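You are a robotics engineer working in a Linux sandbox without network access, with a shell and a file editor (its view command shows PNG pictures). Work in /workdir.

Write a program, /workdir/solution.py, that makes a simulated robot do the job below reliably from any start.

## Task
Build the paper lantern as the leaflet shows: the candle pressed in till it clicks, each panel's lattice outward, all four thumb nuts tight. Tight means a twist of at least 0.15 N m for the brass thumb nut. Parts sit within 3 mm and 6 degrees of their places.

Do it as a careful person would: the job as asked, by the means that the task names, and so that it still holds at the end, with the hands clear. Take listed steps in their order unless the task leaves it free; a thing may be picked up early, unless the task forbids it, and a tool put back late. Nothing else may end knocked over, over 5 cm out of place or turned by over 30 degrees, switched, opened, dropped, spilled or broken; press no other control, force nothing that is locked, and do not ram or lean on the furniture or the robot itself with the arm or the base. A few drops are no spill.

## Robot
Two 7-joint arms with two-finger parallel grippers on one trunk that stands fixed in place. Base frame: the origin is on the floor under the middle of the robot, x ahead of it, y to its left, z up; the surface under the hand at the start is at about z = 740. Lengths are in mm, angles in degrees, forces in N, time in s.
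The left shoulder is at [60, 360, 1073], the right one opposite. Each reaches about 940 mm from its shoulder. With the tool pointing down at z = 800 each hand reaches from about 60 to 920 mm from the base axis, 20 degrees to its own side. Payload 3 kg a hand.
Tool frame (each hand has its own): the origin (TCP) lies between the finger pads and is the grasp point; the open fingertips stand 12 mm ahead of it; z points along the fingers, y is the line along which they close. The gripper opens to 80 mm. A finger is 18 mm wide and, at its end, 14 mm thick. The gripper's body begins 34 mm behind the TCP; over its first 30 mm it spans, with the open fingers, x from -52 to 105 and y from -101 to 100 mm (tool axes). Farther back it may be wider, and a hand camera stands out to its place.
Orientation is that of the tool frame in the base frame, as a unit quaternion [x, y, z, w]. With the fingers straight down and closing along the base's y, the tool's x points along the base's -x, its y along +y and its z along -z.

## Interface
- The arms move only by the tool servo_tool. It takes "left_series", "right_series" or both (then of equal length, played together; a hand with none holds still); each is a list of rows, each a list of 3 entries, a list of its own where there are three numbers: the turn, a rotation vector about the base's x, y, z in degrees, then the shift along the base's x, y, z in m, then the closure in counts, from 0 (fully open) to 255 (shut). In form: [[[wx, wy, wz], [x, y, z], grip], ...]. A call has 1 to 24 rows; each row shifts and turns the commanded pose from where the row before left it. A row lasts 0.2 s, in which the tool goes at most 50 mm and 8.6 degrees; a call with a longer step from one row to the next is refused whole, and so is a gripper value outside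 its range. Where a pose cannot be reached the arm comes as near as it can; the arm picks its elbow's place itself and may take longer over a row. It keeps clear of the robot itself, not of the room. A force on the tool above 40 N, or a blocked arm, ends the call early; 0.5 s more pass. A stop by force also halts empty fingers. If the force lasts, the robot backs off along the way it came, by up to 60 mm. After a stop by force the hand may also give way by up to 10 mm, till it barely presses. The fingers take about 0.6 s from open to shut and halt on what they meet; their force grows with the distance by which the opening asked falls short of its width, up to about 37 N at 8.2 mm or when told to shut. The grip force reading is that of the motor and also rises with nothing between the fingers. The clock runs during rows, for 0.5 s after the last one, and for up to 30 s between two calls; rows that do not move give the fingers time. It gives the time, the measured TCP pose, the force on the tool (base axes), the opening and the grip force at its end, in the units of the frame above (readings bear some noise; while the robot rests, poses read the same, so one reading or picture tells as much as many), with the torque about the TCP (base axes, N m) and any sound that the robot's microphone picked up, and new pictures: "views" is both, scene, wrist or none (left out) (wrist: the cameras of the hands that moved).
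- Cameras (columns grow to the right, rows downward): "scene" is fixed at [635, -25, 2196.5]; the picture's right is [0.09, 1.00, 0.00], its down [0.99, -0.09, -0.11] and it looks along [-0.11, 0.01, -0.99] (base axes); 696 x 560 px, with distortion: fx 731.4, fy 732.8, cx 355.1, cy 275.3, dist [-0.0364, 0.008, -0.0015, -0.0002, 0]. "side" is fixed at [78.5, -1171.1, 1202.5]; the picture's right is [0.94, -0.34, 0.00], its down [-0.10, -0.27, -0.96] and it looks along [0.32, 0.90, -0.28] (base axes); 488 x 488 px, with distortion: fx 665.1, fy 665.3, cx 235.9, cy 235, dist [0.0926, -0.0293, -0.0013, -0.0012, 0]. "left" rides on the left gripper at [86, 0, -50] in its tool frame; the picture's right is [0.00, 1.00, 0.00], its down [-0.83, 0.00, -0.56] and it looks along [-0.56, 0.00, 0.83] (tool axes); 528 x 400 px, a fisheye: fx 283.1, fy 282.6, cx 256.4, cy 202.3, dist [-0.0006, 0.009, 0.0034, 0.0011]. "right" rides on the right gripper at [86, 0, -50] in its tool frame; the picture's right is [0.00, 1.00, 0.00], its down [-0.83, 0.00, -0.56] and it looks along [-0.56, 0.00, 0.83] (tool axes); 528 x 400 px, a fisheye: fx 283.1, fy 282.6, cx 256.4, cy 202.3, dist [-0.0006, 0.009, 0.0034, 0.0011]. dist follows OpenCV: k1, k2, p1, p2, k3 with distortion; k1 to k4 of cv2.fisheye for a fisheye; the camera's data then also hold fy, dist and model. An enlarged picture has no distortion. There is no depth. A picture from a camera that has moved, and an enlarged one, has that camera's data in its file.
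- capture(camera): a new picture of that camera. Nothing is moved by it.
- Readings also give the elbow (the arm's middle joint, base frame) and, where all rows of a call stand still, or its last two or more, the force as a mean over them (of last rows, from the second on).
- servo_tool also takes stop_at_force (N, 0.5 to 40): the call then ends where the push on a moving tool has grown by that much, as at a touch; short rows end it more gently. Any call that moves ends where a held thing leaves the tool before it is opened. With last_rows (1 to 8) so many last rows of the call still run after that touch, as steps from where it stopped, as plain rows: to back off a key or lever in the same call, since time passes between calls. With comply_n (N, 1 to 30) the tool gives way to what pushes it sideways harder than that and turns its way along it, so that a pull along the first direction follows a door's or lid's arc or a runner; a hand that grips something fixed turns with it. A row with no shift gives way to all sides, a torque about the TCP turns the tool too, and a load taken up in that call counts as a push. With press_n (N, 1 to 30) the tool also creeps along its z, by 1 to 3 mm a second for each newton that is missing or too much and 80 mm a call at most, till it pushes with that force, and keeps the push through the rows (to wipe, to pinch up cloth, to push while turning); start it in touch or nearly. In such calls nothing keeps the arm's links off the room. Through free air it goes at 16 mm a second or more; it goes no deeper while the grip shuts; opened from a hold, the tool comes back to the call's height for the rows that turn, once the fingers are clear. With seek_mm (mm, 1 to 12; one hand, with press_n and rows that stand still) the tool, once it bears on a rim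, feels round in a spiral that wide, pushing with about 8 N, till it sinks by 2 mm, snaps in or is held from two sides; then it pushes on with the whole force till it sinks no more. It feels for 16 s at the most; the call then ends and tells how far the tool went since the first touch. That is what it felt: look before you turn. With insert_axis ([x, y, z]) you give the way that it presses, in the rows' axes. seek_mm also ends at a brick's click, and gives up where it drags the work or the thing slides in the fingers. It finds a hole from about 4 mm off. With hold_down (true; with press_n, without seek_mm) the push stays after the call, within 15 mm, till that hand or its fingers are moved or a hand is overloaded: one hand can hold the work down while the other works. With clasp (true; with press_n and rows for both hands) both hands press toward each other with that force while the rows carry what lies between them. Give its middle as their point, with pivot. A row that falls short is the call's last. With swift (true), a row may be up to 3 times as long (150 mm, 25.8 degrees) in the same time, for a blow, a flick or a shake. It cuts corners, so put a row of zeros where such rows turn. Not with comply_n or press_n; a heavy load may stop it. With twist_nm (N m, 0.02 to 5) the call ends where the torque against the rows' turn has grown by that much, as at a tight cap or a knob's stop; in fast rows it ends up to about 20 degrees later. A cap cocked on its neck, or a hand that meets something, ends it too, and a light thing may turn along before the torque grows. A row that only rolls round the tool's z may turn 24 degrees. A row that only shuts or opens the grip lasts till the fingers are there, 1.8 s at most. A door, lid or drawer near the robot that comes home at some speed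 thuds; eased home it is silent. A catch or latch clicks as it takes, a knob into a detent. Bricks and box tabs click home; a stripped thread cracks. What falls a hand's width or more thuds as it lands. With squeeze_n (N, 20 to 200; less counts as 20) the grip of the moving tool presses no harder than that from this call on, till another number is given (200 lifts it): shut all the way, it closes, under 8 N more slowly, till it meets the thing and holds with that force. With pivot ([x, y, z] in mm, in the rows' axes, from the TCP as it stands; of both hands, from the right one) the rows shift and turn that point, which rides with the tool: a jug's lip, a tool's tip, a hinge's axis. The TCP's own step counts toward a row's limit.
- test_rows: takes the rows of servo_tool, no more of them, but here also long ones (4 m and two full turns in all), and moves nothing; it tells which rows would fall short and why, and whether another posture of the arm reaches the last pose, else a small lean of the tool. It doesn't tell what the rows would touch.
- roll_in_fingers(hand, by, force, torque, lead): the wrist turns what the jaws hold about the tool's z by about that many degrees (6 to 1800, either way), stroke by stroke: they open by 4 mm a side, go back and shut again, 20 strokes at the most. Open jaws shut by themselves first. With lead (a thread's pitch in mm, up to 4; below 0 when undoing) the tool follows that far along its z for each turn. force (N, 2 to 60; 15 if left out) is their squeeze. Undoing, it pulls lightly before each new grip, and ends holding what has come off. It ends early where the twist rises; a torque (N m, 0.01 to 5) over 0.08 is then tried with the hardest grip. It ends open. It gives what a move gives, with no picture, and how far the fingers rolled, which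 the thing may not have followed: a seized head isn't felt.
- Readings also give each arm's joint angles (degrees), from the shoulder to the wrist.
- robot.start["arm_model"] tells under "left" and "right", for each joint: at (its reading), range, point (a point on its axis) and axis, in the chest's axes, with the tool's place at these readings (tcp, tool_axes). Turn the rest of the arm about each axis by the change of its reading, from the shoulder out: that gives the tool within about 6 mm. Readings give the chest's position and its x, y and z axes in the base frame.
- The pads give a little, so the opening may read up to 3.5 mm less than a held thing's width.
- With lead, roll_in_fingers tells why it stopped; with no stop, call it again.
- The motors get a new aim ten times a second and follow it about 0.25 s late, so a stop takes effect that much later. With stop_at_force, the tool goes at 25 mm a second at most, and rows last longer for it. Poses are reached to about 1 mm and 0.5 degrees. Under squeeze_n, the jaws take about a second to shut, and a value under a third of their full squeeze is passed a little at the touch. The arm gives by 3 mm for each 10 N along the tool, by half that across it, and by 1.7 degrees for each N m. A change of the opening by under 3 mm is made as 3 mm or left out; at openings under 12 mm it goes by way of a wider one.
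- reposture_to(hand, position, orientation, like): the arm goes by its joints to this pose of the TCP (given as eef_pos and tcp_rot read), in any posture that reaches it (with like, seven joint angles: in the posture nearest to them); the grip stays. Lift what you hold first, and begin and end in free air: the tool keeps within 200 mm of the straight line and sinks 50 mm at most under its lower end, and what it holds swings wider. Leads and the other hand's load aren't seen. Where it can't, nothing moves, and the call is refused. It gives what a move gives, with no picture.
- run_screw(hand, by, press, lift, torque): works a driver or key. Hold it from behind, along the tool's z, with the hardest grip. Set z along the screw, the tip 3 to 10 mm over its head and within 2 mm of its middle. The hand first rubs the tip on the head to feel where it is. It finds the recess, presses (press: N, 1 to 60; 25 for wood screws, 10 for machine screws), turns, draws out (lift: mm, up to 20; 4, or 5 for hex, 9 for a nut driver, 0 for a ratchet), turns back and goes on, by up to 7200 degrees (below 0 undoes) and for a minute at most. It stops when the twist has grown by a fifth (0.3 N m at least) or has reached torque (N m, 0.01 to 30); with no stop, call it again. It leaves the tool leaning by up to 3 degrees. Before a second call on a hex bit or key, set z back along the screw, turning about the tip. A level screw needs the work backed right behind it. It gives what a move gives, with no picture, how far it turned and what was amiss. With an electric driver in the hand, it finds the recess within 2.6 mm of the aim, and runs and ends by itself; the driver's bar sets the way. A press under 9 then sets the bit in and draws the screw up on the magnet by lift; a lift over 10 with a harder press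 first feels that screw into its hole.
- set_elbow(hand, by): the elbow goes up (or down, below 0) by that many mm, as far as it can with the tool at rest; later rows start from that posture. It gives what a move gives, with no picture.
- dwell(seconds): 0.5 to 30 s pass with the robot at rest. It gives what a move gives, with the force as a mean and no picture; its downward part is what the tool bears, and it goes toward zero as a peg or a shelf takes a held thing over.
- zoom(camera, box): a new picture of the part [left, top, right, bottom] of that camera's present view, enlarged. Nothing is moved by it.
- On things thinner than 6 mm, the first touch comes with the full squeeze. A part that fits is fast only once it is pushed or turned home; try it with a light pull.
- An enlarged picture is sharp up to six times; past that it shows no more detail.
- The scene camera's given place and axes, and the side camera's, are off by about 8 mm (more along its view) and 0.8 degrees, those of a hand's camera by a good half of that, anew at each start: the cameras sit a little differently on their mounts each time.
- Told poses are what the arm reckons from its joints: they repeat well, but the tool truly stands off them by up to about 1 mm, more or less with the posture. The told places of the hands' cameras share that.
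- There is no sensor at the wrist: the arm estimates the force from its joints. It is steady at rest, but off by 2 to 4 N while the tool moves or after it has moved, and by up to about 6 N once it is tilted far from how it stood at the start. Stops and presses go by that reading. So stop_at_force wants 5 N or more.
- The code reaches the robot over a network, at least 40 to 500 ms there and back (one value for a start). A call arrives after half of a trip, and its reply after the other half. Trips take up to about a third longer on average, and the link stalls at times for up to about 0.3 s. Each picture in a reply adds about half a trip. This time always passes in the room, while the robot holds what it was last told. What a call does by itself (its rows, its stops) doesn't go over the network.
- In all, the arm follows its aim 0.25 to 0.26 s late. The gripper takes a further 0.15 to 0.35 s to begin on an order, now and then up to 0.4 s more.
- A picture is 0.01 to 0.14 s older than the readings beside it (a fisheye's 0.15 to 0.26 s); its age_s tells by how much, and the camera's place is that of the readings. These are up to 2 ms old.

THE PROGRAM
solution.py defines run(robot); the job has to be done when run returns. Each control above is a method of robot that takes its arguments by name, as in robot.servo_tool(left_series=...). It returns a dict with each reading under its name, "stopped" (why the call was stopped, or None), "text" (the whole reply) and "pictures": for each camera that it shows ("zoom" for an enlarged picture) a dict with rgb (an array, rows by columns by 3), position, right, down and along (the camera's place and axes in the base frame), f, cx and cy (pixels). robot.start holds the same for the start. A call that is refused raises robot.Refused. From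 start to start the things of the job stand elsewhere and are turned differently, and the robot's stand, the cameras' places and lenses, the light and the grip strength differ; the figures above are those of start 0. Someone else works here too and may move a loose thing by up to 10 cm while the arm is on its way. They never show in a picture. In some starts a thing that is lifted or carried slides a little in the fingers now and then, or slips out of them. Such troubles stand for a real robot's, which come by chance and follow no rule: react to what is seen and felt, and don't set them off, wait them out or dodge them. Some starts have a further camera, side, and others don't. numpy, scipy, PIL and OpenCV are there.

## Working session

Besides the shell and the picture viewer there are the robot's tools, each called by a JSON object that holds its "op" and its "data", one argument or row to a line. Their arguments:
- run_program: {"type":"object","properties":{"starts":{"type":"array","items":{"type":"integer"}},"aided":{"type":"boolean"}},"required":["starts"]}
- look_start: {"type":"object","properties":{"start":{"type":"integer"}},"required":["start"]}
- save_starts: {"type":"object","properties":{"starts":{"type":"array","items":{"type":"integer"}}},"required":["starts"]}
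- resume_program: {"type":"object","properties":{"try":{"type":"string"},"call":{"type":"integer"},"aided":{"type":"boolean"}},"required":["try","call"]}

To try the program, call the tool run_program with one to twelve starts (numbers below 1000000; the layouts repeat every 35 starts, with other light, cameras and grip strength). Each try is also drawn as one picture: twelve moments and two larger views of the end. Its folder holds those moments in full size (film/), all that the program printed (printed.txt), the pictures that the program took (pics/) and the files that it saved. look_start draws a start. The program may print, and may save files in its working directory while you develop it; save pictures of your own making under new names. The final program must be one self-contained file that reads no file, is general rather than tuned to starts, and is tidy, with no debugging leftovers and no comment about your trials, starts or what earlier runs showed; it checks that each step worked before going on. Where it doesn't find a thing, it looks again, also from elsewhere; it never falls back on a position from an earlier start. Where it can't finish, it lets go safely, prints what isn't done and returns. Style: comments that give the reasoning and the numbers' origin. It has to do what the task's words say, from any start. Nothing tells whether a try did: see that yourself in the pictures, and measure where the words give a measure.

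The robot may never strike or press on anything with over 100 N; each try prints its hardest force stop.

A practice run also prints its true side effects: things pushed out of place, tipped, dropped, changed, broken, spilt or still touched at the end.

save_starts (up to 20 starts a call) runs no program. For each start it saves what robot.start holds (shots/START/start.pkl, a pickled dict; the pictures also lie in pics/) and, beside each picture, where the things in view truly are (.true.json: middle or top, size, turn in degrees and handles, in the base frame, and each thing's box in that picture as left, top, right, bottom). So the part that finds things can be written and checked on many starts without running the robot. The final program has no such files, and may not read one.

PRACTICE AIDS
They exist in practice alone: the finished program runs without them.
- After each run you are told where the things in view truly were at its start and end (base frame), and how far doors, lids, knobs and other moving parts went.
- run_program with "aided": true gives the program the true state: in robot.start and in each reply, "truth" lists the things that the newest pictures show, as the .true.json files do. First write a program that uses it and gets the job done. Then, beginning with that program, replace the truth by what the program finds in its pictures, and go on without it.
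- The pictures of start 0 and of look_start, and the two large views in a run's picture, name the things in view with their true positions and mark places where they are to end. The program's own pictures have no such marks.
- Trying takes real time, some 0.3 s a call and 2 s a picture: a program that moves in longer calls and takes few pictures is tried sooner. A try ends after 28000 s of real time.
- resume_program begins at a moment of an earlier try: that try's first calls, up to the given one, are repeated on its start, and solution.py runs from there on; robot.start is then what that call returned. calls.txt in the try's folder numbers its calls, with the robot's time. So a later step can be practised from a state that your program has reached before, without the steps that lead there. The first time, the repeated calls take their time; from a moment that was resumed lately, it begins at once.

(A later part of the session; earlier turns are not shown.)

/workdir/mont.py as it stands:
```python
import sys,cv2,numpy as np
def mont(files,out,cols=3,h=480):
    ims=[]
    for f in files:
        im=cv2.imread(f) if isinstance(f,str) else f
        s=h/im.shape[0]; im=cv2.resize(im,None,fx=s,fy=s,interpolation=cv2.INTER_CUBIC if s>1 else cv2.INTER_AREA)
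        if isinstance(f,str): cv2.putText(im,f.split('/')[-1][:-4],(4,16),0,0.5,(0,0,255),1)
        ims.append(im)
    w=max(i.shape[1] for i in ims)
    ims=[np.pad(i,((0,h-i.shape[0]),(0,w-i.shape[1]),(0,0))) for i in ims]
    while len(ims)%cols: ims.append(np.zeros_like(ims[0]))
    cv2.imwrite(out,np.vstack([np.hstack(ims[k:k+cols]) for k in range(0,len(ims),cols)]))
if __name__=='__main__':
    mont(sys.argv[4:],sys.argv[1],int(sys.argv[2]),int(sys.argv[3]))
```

```bash
cd /workdir && L(){ awk -v a=$2 -v b=$3 '$1>=a && $1<=b' runs/029_start$1/log.txt | cut -c1-${4:-200}; }; L 13 457 476; echo; L 13 333 346; echo; L 9 88 101; grep -h -A1 "line_up.*nut" runs/029_start*/log.txt >/dev/null; grep -h -B4 "> tighten" runs/029_start*/log.txt | grep sink_to | awk '{printf "%s ",$NF}'; ls runs/029_start11/pics | grep zoom.png | tail -3; tail -1 runs/029_start11/log.txt; ls runs/029_start11/*.pkl | xargs -n1 basename | sort -V | tail -2
```

```text
 457   1074   plan     => right nut(595.7 -262.7 740.0|-7.8 0.0 0.0) grip(0.0 0.0 15.0|180.0 0.0 180.0)c0.0 seat(458.6 -64.9 914.0|35.4 0.0 0.0)
 460   1079   fit 1 nut:1.00 | nut(0.5 -0.2 -0.2|3.1 0.0 0.0) 
 460   1079   > grasp  right nut(596.2 -262.9 740.0|-4.7 0.0 0.0) grip(0.0 0.0 15.0|180.0 0.0 180.0)c0.0
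 463   1084     steer 3 miss [-0.44 -0.42 -0.2 ] lag [ 0.1  -0.38 -0.3 ] q7 27.8 15 stretch 466
 464   1087     touch stopped in row 5 ( stopped in row 5 (right hand): the arm was blocked (forearm on something outside); the commanded pose is now the measured one F [1.1, 0.6, 0.2] T [-0.23, 0.25,
 464   1087     !! grasp the fingers met something on their way to the nut
 465   1090 > fit_nut 
 466   1090   plan     => right nut(596.2 -262.9 740.0|-4.7 0.0 0.0) grip(0.0 0.0 15.0|180.0 0.0 180.0)c0.0 seat(458.6 -64.9 914.0|35.4 0.0 0.0)
 469   1094   fit 1 nut:1.00 | nut(-0.2 -0.2 -0.2|5.9 0.0 0.0) 
 470   1094   plan     => right nut(596.0 -263.1 740.0|1.2 0.0 0.0) grip(0.0 0.0 15.0|180.0 0.0 180.0)c0.0 seat(458.6 -64.9 914.0|35.4 0.0 0.0)
 471   1097   > grasp  right nut(596.0 -263.1 740.0|1.2 0.0 0.0) grip(0.0 0.0 15.0|180.0 0.0 180.0)c0.0
 472   1099     steer 1 miss [ 0.36 -0.27  0.4 ] lag [-0.08 -0.29  0.1 ] q7 22.5 9 stretch 465
 474   1102     STOP stopped in row 1 (right hand): the arm was blocked (forearm on something outside); the commanded pose is now the measured one heard None
 474   1102     shut 23.1 28.9
 476   1104     fit 1 nut:0.16 | nut(0.6 0.1 1.9|-0.0 0.0 -0.0) f476_1
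 476   1104     fit 1 nut:1.00 | nut(0.2 0.0 11.9|-0.0 0.0 -0.0) 
 476   1104     gauge_load  right nut(596.3 -262.4 776.8|1.0 -0.6 -0.1) => True
 476   1104   > put  right nut(596.3 -262.4 776.8|1.0 -0.6 -0.1) seat(458.6 -64.9 914.0|35.4 0.0 0.0)
 476   1104     > lower  right nut(596.3 -262.4 776.8|1.0 -0.6 -0.1) seat(458.6 -64.9 914.0|35.4 0.0 0.0) 0 0

 335    575   fit 1 frame:0.99 | frame(-0.8 0.2 -0.1|-0.3 0.0 0.0) 
 335    575   > grasp  left frame(614.9 251.9 740.0|-0.9 0.0 0.0) grip(0.0 62.0 15.5|180.0 0.0 180.0)c0.0
 336    578     steer 1 miss [-0.09  0.32 -0.1 ] lag [-1.09  0.41 -0.54] q7 29.9 4 stretch 477
 338    581     shut 25.5 29.3
 339    583     STOP stopped in row 5 (left hand): the held thing left the tool; the commanded pose is now the measured one heard None
 339    583     !! grasp the left arm was stopped on its way: stopped in row 5 (left hand): the held thing left the tool; the commanded pose is now the measured one
 339    583 > look_for_dropped  left frame(614.5 252.7 764.4|-1.1 -0.1 0.3)
 343    590   fit 1 frame:0.94 | frame(-0.5 2.5 -0.1|-0.7 0.0 0.0) 
 343    590 > fit_frame 
 344    590   plan     => left frame(614.4 254.5 740.0|-1.5 0.0 0.0) grip(0.0 62.0 15.5|180.0 0.0 180.0)c0.0 seat(446.4 -149.0 900.0|-52.9 0.0 0.0)

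  88    185       steer 1 miss [ 0.12 -0.14  0.64] lag [ 0.76  0.15 -0.16] q7 3.0 26 stretch 611
  90    188       shut 35.1 22.6
  92    190       fit 1 candle:1.00 | candle(0.7 0.0 0.7|0.1 -1.0 -0.1) 
  92    190       gauge_load  left candle(504.4 -138.4 782.3|-30.0 89.1 -8.6) => True
  92    190     > put  left candle(504.4 -138.4 782.3|-30.0 89.1 -8.6) seat(312.2 -120.6 758.0|-62.3 90.0 0.0)
  92    190       > lower  left candle(504.4 -138.4 782.3|-30.0 89.1 -8.6) seat(312.2 -120.6 758.0|-62.3 90.0 0.0) 0 0
  93    192         STOP stopped in row 4 (left hand): the held thing left the tool; the commanded pose is now the measured one heard None
  93    192         !! lower the left arm was stopped on its way: stopped in row 4 (left hand): the held thing left the tool; the commanded pose is now the measured one
  93    192       !! put the candle has slipped from the fingers
  93    192 > look_for_dropped  left candle(412.4 -129.5 802.5|-34.5 89.3 6.1)
  97    198   fit 1 candle:0.00 | candle(0.0 -0.0 -0.0|0.0 0.0 -0.0) f97_0
  97    198   search candle(429.3 -196.8 758.0|-28.1 90.0 0.0) 0.63
  97    198   fit 1 candle:1.00 | candle(0.0 0.7 -0.6|-0.0 0.0 0.5) 
  97    198 > fit_candle 
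  98    204   > look_over  right candle(429.1 -196.0 758.0|-28.6 90.0 0.0)  
 100    208     fit 1 candle:1.00 | candle(0.3 -0.3 0.2|0.0 0.0 -0.1) 
 100    208     wick_turn  candle(429.1 -196.4 758.0|-28.5 90.0 0.0)  => 0
 100    208   look_over => 0
 101    208   plan     => right candle(429.1 -196.4 758.0|-28.5 90.0 0.0) grip(-1.0 0.0 35.0|180.0 45.0 180.0)c0.0 seat(474.5 44.4 772.5|38.0 0.0 0.0)
10.04 10.09 9.75 9.70 11.76 10.16 10.58 10.12 9.92 10.97 9.22 11.64 11.86 9.71 11.95 639_zoom.png
645_zoom.png
647_zoom.png
 604   1221 mount (-0.9 -0.7 -2.3|0.6 0.2 0.2)
step558.pkl
step581.pkl
```

```bash
cd /workdir && python3 - <<'E'
import cv2,numpy as np
a=cv2.imread('start0/pics/000_scene.png'); b=cv2.imread('start0/pics/000_side.png')
import glob
print(sorted(glob.glob('runs/029_start13/film/*')))
from mont import mont
mont([a,b,cv2.imread('runs/029_start11/pics/645_zoom.png'),cv2.imread('runs/029_start11/pics/647_zoom.png')],'m.png',2,520)
E
grep -n zoom runs/029_start11/calls.txt | tail -4; ls runs/029_start11/pics | grep png | tail -4
```

```text
['runs/029_start13/film/00_0s.png', 'runs/029_start13/film/01_46s.png', 'runs/029_start13/film/02_98s.png', 'runs/029_start13/film/03_140s.png', 'runs/029_start13/film/04_213s.png', 'runs/029_start13/film/05_297s.png', 'runs/029_start13/film/06_456s.png', 'runs/029_start13/film/07_632s.png', 'runs/029_start13/film/08_941s.png', 'runs/029_start13/film/09_1110s.png', 'runs/029_start13/film/10_1377s.png', 'runs/029_start13/film/11_1636s.png']
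581:581 1149.4 s zoom
586:586 1165.5 s zoom
592:592 1175.3 s zoom
594:594 1181.3 s zoom
634_zoom.png
639_zoom.png
645_zoom.png
647_zoom.png
```

View /workdir/m.png

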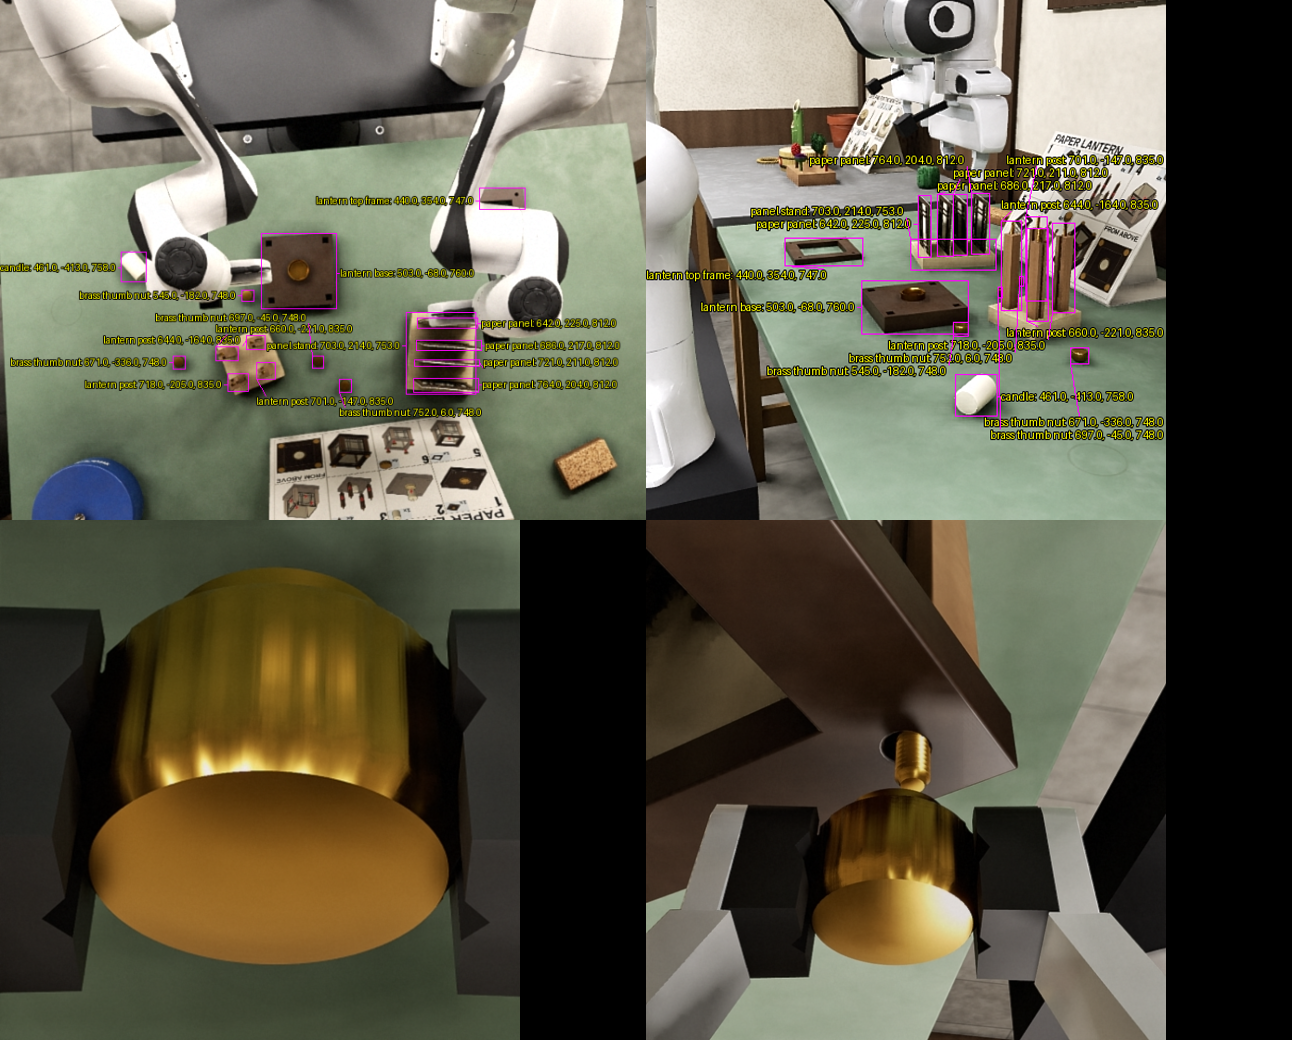

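```bash
cd /workdir; ls; wc -l src/*
```

```text
build.py
cam.py
dev.py
devlayer.py
e1.py
e10.py
e11.py
e2.py
e3.py
e4.py
e5.py
e6.py
e7.py
e8.py
e9.py
ed.py
exp.py
explib.py
lib0.py
m.png
mont.py
o1.txt
pics
runs
shots
solution.py
src
start0
sv.py
t1.py
t_d2.py
t_dbg.py
t_fing.py
t_fing2.py
t_lay.py
t_plan.py
t_reach.py
t_srch.py
t_survey.py
t_sv.py
t_x.py
truth.py
tw.py
view
x_survey.py
  212 src/a_geometry.py
  145 src/b_camera.py
  277 src/c_vision.py
  191 src/d_arm.py
  165 src/e_plan.py
  245 src/f_bench.py
  365 src/g_job.py
  229 src/h_lantern.py
 1829 total
```

```bash
cd /workdir; cat src/a_*.py src/b_*.py
```

```text
"""Builds the paper lantern: candle, four posts, four panels, top frame, four thumb nuts.

The program keeps a model of every part (a few convex solids each). The hand cameras find the
parts by matching that model to their pictures, first coarsely by colour, then by edges. The same
model serves to choose grips that the arm can reach and that keep the hand off everything else.
Lengths are in mm, angles in degrees, forces in N; a pose is a 4 x 4 matrix.
"""
import cv2
import numpy as np
from scipy import ndimage
from scipy.spatial.transform import Rotation

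# ---------------------------------------------------------------------------------------------
# Poses
# ---------------------------------------------------------------------------------------------


def pose(x=0.0, y=0.0, z=0.0, yaw=0.0, pitch=0.0, roll=0.0):
    result = np.eye(4)
    result[:3, :3] = Rotation.from_euler("ZYX", [yaw, pitch, roll], degrees=True).as_matrix()
    result[:3, 3] = x, y, z
    return result


def inverse(T):
    return np.linalg.inv(T)


def apply(T, points):
    return np.asarray(points, float) @ T[:3, :3].T + T[:3, 3]


def raised(T, height):
    return pose(z=height) @ T


def turned(T, yaw):
    """About the vertical through its own origin."""
    return pose(*T[:3, 3], yaw) @ pose(*-T[:3, 3]) @ T


def yaw_of(T):
    return np.degrees(np.arctan2(T[1, 0], T[0, 0]))


def tilt_of(T):
    return np.degrees(np.arccos(np.clip(T[2, 2], -1, 1)))


def turn_between(start, end):
    """The rotation vector (degrees, base axes) that turns one pose into the other."""
    return Rotation.from_matrix(end[:3, :3] @ start[:3, :3].T).as_rotvec(degrees=True)


def distance(a, b):
    """Between two poses, as seen from above."""
    return np.linalg.norm(a[:2, 3] - b[:2, 3])


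def unit(vectors):
    return vectors / np.maximum(np.linalg.norm(vectors, axis=-1, keepdims=True), 1e-9)


def tool(x, y, z, yaw=0.0, lean=0.0):
    """The tool pointing down. At yaw 0 its camera is on the robot's side; a positive lean points
    the fingers away from the camera's side, which lowers the camera."""
    return pose(x, y, z, yaw) @ pose(pitch=180 - lean)


def tool_yaw(T):
    return np.degrees(np.arctan2(-T[0, 1], T[1, 1]))


# ---------------------------------------------------------------------------------------------
# The parts, as measured in enlarged pictures
# ---------------------------------------------------------------------------------------------

TABLE = 740.0
GREEN, DARK, WOOD, PALE, BRASS, WHITE, BLACK, HAND = range(8)


class Solid:
    """An upright convex prism of one material."""

    def __init__(self, material, outline, bottom, top):
        self.material = material
        outline = np.asarray(outline, float)
        count = len(outline)
        low = np.c_[outline, np.full(count, bottom)]
        high = np.c_[outline, np.full(count, top)]
        sides = np.roll(low, -1, axis=0) - low
        self.corners = np.r_[low, high]
        self.normals = np.r_[unit(np.cross(sides, [0, 0, 1])), [[0, 0, -1], [0, 0, 1]]]
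        self.offsets = np.r_[(self.normals[:count] * low).sum(1), -bottom, top]
        edges = zip(np.r_[low, high, low], np.r_[low + sides, high + sides, high])
        points, tangents = [], []
        for a, b in edges:
            length = np.linalg.norm(b - a)
            samples = int(np.clip(length / 2.5, 4 if count == 4 else 1, 30))
            if length > 0.9:
                points.append(a + np.outer((np.arange(samples) + 0.5) / samples, b - a))
                tangents.append(np.tile((b - a) / length, (samples, 1)))
        self.edge_points = np.concatenate(points) if points else np.empty((0, 3))
        self.edge_tangents = np.concatenate(tangents) if points else np.empty((0, 3))
        # What the hand has to keep off: the edges, and rings across the top.
        rim = self.edge_points[self.edge_points[:, 2] == top][::4]
        self.surface = np.concatenate([self.edge_points[::2], self.corners]
                                      + [rim + share * (high.mean(0) - rim) for share in (0.25, 0.5, 0.75)])


def box(material, x, y, z):
    """Each of x, y, z is a range, or a width around zero."""
    (x0, x1), (y0, y1), (z0, z1) = [(-r / 2, r / 2) if np.isscalar(r) else sorted(r) for r in (x, y, z)]
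    return Solid(material, [(x0, y0), (x1, y0), (x1, y1), (x0, y1)], z0, z1)


def drum(material, diameter, z, x=0.0, y=0.0):
    count = int(np.clip(diameter * 1.5, 10, 32))
    angles = np.arange(count) * 2 * np.pi / count
    radius = diameter / (1 + np.cos(np.pi / count))
    return Solid(material, np.c_[x + radius * np.cos(angles), y + radius * np.sin(angles)], *z)


PITCH = 60.0          # the posts stand this far from the lantern's middle, both ways
BASE_TOP = 30.0
CUP_RIM = 41.0
CANDLE_LENGTH = 55.0
POST_LENGTH = 130.0   # from the shoulder to the top of the wood
TENON = 18.0
STUD_TOP = 152.0      # over the post's shoulder
PANEL_HEIGHT = 129.0
FRAME_THICKNESS = 14.0
NUT_HEIGHT = 17.0
CORNERS = [(-1, -1), (1, -1), (1, 1), (-1, 1)]

# A part's origin is the middle of the face that it stands on; a post's is at its shoulder.
# A post's grooves face its +x and +y, a panel's lattice its -y, a candle's wick its +z.
SHAPES = {
    "base": [box(DARK, 150, 150, (0, BASE_TOP)), drum(BRASS, 44.5, (BASE_TOP, CUP_RIM))]
    + [box(BLACK, (53.5 * i, 66.5 * i), (53.5 * j, 66.5 * j), (29.9, 30.01)) for i, j in CORNERS],
    "candle": [drum(WHITE, 36, (2, CANDLE_LENGTH - 2)), drum(WHITE, 33, (0, CANDLE_LENGTH))],
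    "post": [box(WOOD, 20, 20, (0, POST_LENGTH)), box(WOOD, 12, 12, (3 - TENON, 0)),
             drum(BRASS, 6, (POST_LENGTH, STUD_TOP - 1.5)), drum(BRASS, 3.6, (POST_LENGTH, STUD_TOP))],
    "panel": [box(DARK, 109, (-2.25, 1.25), (0, PANEL_HEIGHT)), box(WHITE, 109, (1.25, 2.25), (0, PANEL_HEIGHT))],
    "frame": [box(DARK, 150, (49 * i, 75 * i), (0, FRAME_THICKNESS)) for i in (-1, 1)]
    + [box(DARK, (49 * i, 75 * i), 98, (0, FRAME_THICKNESS)) for i in (-1, 1)]
    + [drum(BLACK, 8, (13.9, 14.01), PITCH * i, PITCH * j) for i, j in CORNERS],
    "nut": [drum(BRASS, 24.2, (5, NUT_HEIGHT - 1.5)), drum(BRASS, 22, (4, NUT_HEIGHT)), drum(BRASS, 16, (0, 4))],
    "post stand": [box(PALE, 110, 110, (0, 28))],
    "panel stand": [box(PALE, 135, 160, (0, 26))],
}


class Thing:
    """A part at a pose. One that sits in another (its holder) moves with that one; its home is
    the middle of its play there."""

    def __init__(self, kind, place, holder=None, solids=None):
        self.kind, self.place, self.home, self.holder = kind, place, place, holder
        self.solids = SHAPES[kind] if solids is None else solids
        self.edge_points = np.concatenate([np.empty((0, 3))] + [solid.edge_points for solid in self.solids])
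        self.edge_tangents = np.concatenate([np.empty((0, 3))] + [solid.edge_tangents for solid in self.solids])

    @property
    def pose(self):
        return self.place if self.holder is None else self.holder.pose @ self.place

    @pose.setter
    def pose(self, T):
        self.place = T if self.holder is None else inverse(self.holder.pose) @ T

    def hand_to(self, holder):
        T = self.pose
        self.holder = holder
        self.pose = T

    def settle(self):
        """Onto the table, or home in its holder, so that the errors of many fits don't add up."""
        self.place = self.home if self.holder else raised(self.place, TABLE - self.corners()[:, 2].min())

    def turn_round(self, yaw):
        self.place, self.home = self.place @ pose(yaw=yaw), self.home @ pose(yaw=yaw)

    def sits_in(self, other):
        return self.holder is not None and (self.holder is other or self.holder.sits_in(other))

    def middle(self):
        corners = self.corners()
        return (corners.min(0) + corners.max(0)) / 2

    def corners(self):
        return apply(self.pose, np.concatenate([solid.corners for solid in self.solids]))


def cast(origin, directions, things):
    """The material that each ray meets first (the table if nothing else), and how far off."""
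    reach = np.full(len(directions), np.inf)
    material = np.full(len(directions), GREEN)
    for thing in things:
        back = inverse(thing.pose)
        start, rays = apply(back, origin), directions @ back[:3, :3].T
        for solid in thing.solids:
            middle = solid.corners.mean(0) - start
            radius = np.linalg.norm(solid.corners - start - middle, axis=1).max()
            near = np.flatnonzero(middle @ middle - (rays @ middle) ** 2 < radius ** 2)
            slope = rays[near] @ solid.normals.T
            steps = (solid.offsets - solid.normals @ start) / np.where(np.abs(slope) < 1e-9, 1e-9, slope)
            enter = np.where(slope < 0, steps, -np.inf).max(1)
            leave = np.where(slope >= 0, steps, np.inf).min(1)
            hit = (enter < leave) & (enter > 0) & (enter < reach[near])
            reach[near[hit]], material[near[hit]] = enter[hit], solid.material
    return material, reach
# ---------------------------------------------------------------------------------------------
# Pictures
# ---------------------------------------------------------------------------------------------

# The hand camera on its mount as it is told (columns: right, down, along, place in the tool frame).
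MOUNT = pose(86.3, 0, -50, yaw=90, roll=-34.22)

# Pictures are scaled so that the table has this colour. Each material then has a typical
# log(R/G), log(G/B) and log(G/table's G); the first two rise in shade. Per material: the three
# means, the slopes of the first two against the third, and the three spreads.
TABLE_COLOUR = np.array([120.0, 145.0, 115.0])
COLOURS = np.array([
    [-0.18, 0.22, -0.10, 0.00, -0.03, 0.030, 0.06, 0.45],   # GREEN
    [0.26, 0.30, -1.10, -0.12, -0.13, 0.085, 0.09, 0.60],   # DARK
    [0.29, 0.48, -0.50, -0.17, -0.25, 0.055, 0.08, 0.45],   # WOOD
    [0.07, 0.32, 0.10, -0.09, -0.17, 0.040, 0.06, 0.40],    # PALE
    [0.42, 1.30, -1.00, -0.10, 0.00, 0.200, 0.42, 0.65],    # BRASS
    [-0.03, 0.10, 0.45, -0.03, -0.20, 0.040, 0.07, 0.30],   # WHITE
    [0.00, 0.10, -2.30, 0.00, 0.00, 0.150, 0.18, 0.65],     # BLACK
], np.float32)


def likelihoods(rgb):
    """How well each colour suits each material; the last entry stands for anything else."""
    red, green, blue = np.moveaxis(np.log(rgb + 4), -1, 0)[..., None]
    shade = green - np.log(np.float32(TABLE_COLOUR[1])) - COLOURS[:, 2]
    misfit = (((red - green - COLOURS[:, 0] - COLOURS[:, 3] * shade) / COLOURS[:, 5]) ** 2
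              + ((green - blue - COLOURS[:, 1] - COLOURS[:, 4] * shade) / COLOURS[:, 6]) ** 2
              + (shade / COLOURS[:, 7]) ** 2)
    density = (1 + misfit / 8) ** -5.5 / COLOURS[:, 5:].prod(1)
    return np.concatenate([density, np.full_like(red, 0.3)], -1)


def told_pose(picture):
    T = np.eye(4)
    T[:3, :3] = Rotation.from_matrix(np.c_[picture["right"], picture["down"], picture["along"]]).as_matrix()
    T[:3, 3] = picture["position"]
    return T


def colour_balance(picture):
    """The gains that give the table its colour, from a wide picture that it fills for the most part."""
    rgb = picture["rgb"][40:280, 100:-100].reshape(-1, 3).astype(float) + 1
    greenish = (rgb[:, 1] > 1.01 * rgb[:, 0]) & (rgb[:, 1] > 1.12 * rgb[:, 2])
    return TABLE_COLOUR / np.median(rgb[greenish] if greenish.mean() > 0.1 else rgb, axis=0)


class Lens:
    """Maps points in the camera's axes to pixels (of the fisheye, or of an enlargement)."""

    def __init__(self, picture):
        self.focal = np.array([picture["f"], picture.get("fy", picture["f"])])
        self.middle = np.array([picture["cx"], picture["cy"]])
        self.size = np.array(picture["rgb"].shape[1::-1])
        self.fisheye = picture["dist"] if picture.get("model") == "fisheye" else None

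    def project(self, points):
        radius = np.maximum(np.hypot(points[..., 0], points[..., 1]), 1e-9)
        angle = np.arctan2(radius, points[..., 2])
        if self.fisheye is None:
            spread = np.tan(np.minimum(angle, 1.5))
        else:
            spread = angle * np.polyval([*self.fisheye[::-1], 1], angle ** 2)
        return self.middle + self.focal * points[..., :2] * (spread / radius)[..., None]


class View:
    """A hand camera's picture with its colour cast taken out, and where the camera was."""

    def __init__(self, picture, mount, balance, screens):
        self.lens = Lens(picture)
        self.tool = told_pose(picture) @ inverse(MOUNT)
        self.mount = mount
        self.rgb = (picture["rgb"] * balance).astype(np.float32)
        self.screens = [Thing("hand", self.tool, solids=screens)]   # the hand hides things too
        self._materials = None

    @property
    def camera(self):
        return self.tool @ self.mount.pose

    @property
    def materials(self):
        """For each pixel, the chance that it shows each material."""
        if self._materials is None:
            odds = likelihoods(cv2.GaussianBlur(self.rgb, (0, 0), 0.7))
            self._materials = odds / odds.sum(-1, keepdims=True)
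        return self._materials

    def project(self, points):
        return self.lens.project(apply(inverse(self.camera), points))

    def shows(self, pixels):
        inside = ((pixels >= 1) & (pixels <= self.lens.size - 2)).all(-1)
        if self.lens.fisheye is not None:   # the fisheye's corners are black
            inside &= np.linalg.norm((pixels - self.lens.middle) / self.lens.focal, axis=-1) < 1.05
        return inside

    def colours(self, pixels):
        """Pixels come as rows by columns by 2."""
        grid = pixels.astype(np.float32)
        return cv2.remap(self.rgb, grid[..., 0], grid[..., 1], cv2.INTER_LINEAR, borderMode=cv2.BORDER_REPLICATE)

    def cast(self, points, things):
        origin = self.camera[:3, 3]
        return cast(origin, unit(points - origin), [*things, *self.screens])

    def uncovered(self, things):
        """The pixels that neither the hand nor one of these things takes up."""
        free = np.ones(self.rgb.shape[:2], np.uint8)
        for thing in [*things, *self.screens]:
            for solid in thing.solids:
                points = apply(inverse(self.camera) @ thing.pose, np.r_[solid.corners, solid.edge_points])
                points = points[points[:, 2] > 0.2 * np.linalg.norm(points, axis=1)]
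                if len(points) > 2:
                    cv2.fillConvexPoly(free, cv2.convexHull(np.round(self.lens.project(points)).astype(np.int32)), 0)
        return free > 0

    def look_up(self, points, uncovered):
        """The pixel (row, column) of each point, and whether the picture tells anything there."""
        pixels = self.project(points)
        columns, rows = np.moveaxis(np.clip(np.round(pixels), 0, self.lens.size - 1).astype(int), -1, 0)
        return rows, columns, self.shows(pixels) & uncovered[rows, columns]


def hand_solids(opening):
    """A cover for what the camera sees of its own hand."""
    solids = [box(HAND, 60, 210, (-100, -29))]
    for side in (-1, 1):
        inner = side * opening / 2
        solids += [box(HAND, 18.4, (inner, inner + side * 14.5), (-7, 11)),
                   box(HAND, 23, (inner + side * 7, inner + side * 28), (-34, -5))]
    return solids


def fingertips(T, opening):
    """The black pads and the white ends of the fingers behind them. Only the edges around the
    faces toward the camera are plain enough to measure."""
    tips = Thing("fingertips", T, solids=[
        box(material, 18, side * (opening / 2 + np.array(depths)), (-5, 10.35))
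        for side in (-1, 1) for material, depths in ((BLACK, (0.3, 9.6)), (WHITE, (9.6, 13.9)))])
    x, y, z = tips.edge_points.T
    plain = (x > 8.9) & (np.abs(y) > opening / 2 + 2) & (np.abs(y) < opening / 2 + 13) & (z > -4)
    tips.edge_points, tips.edge_tangents = tips.edge_points[plain], tips.edge_tangents[plain]
    return tips
```

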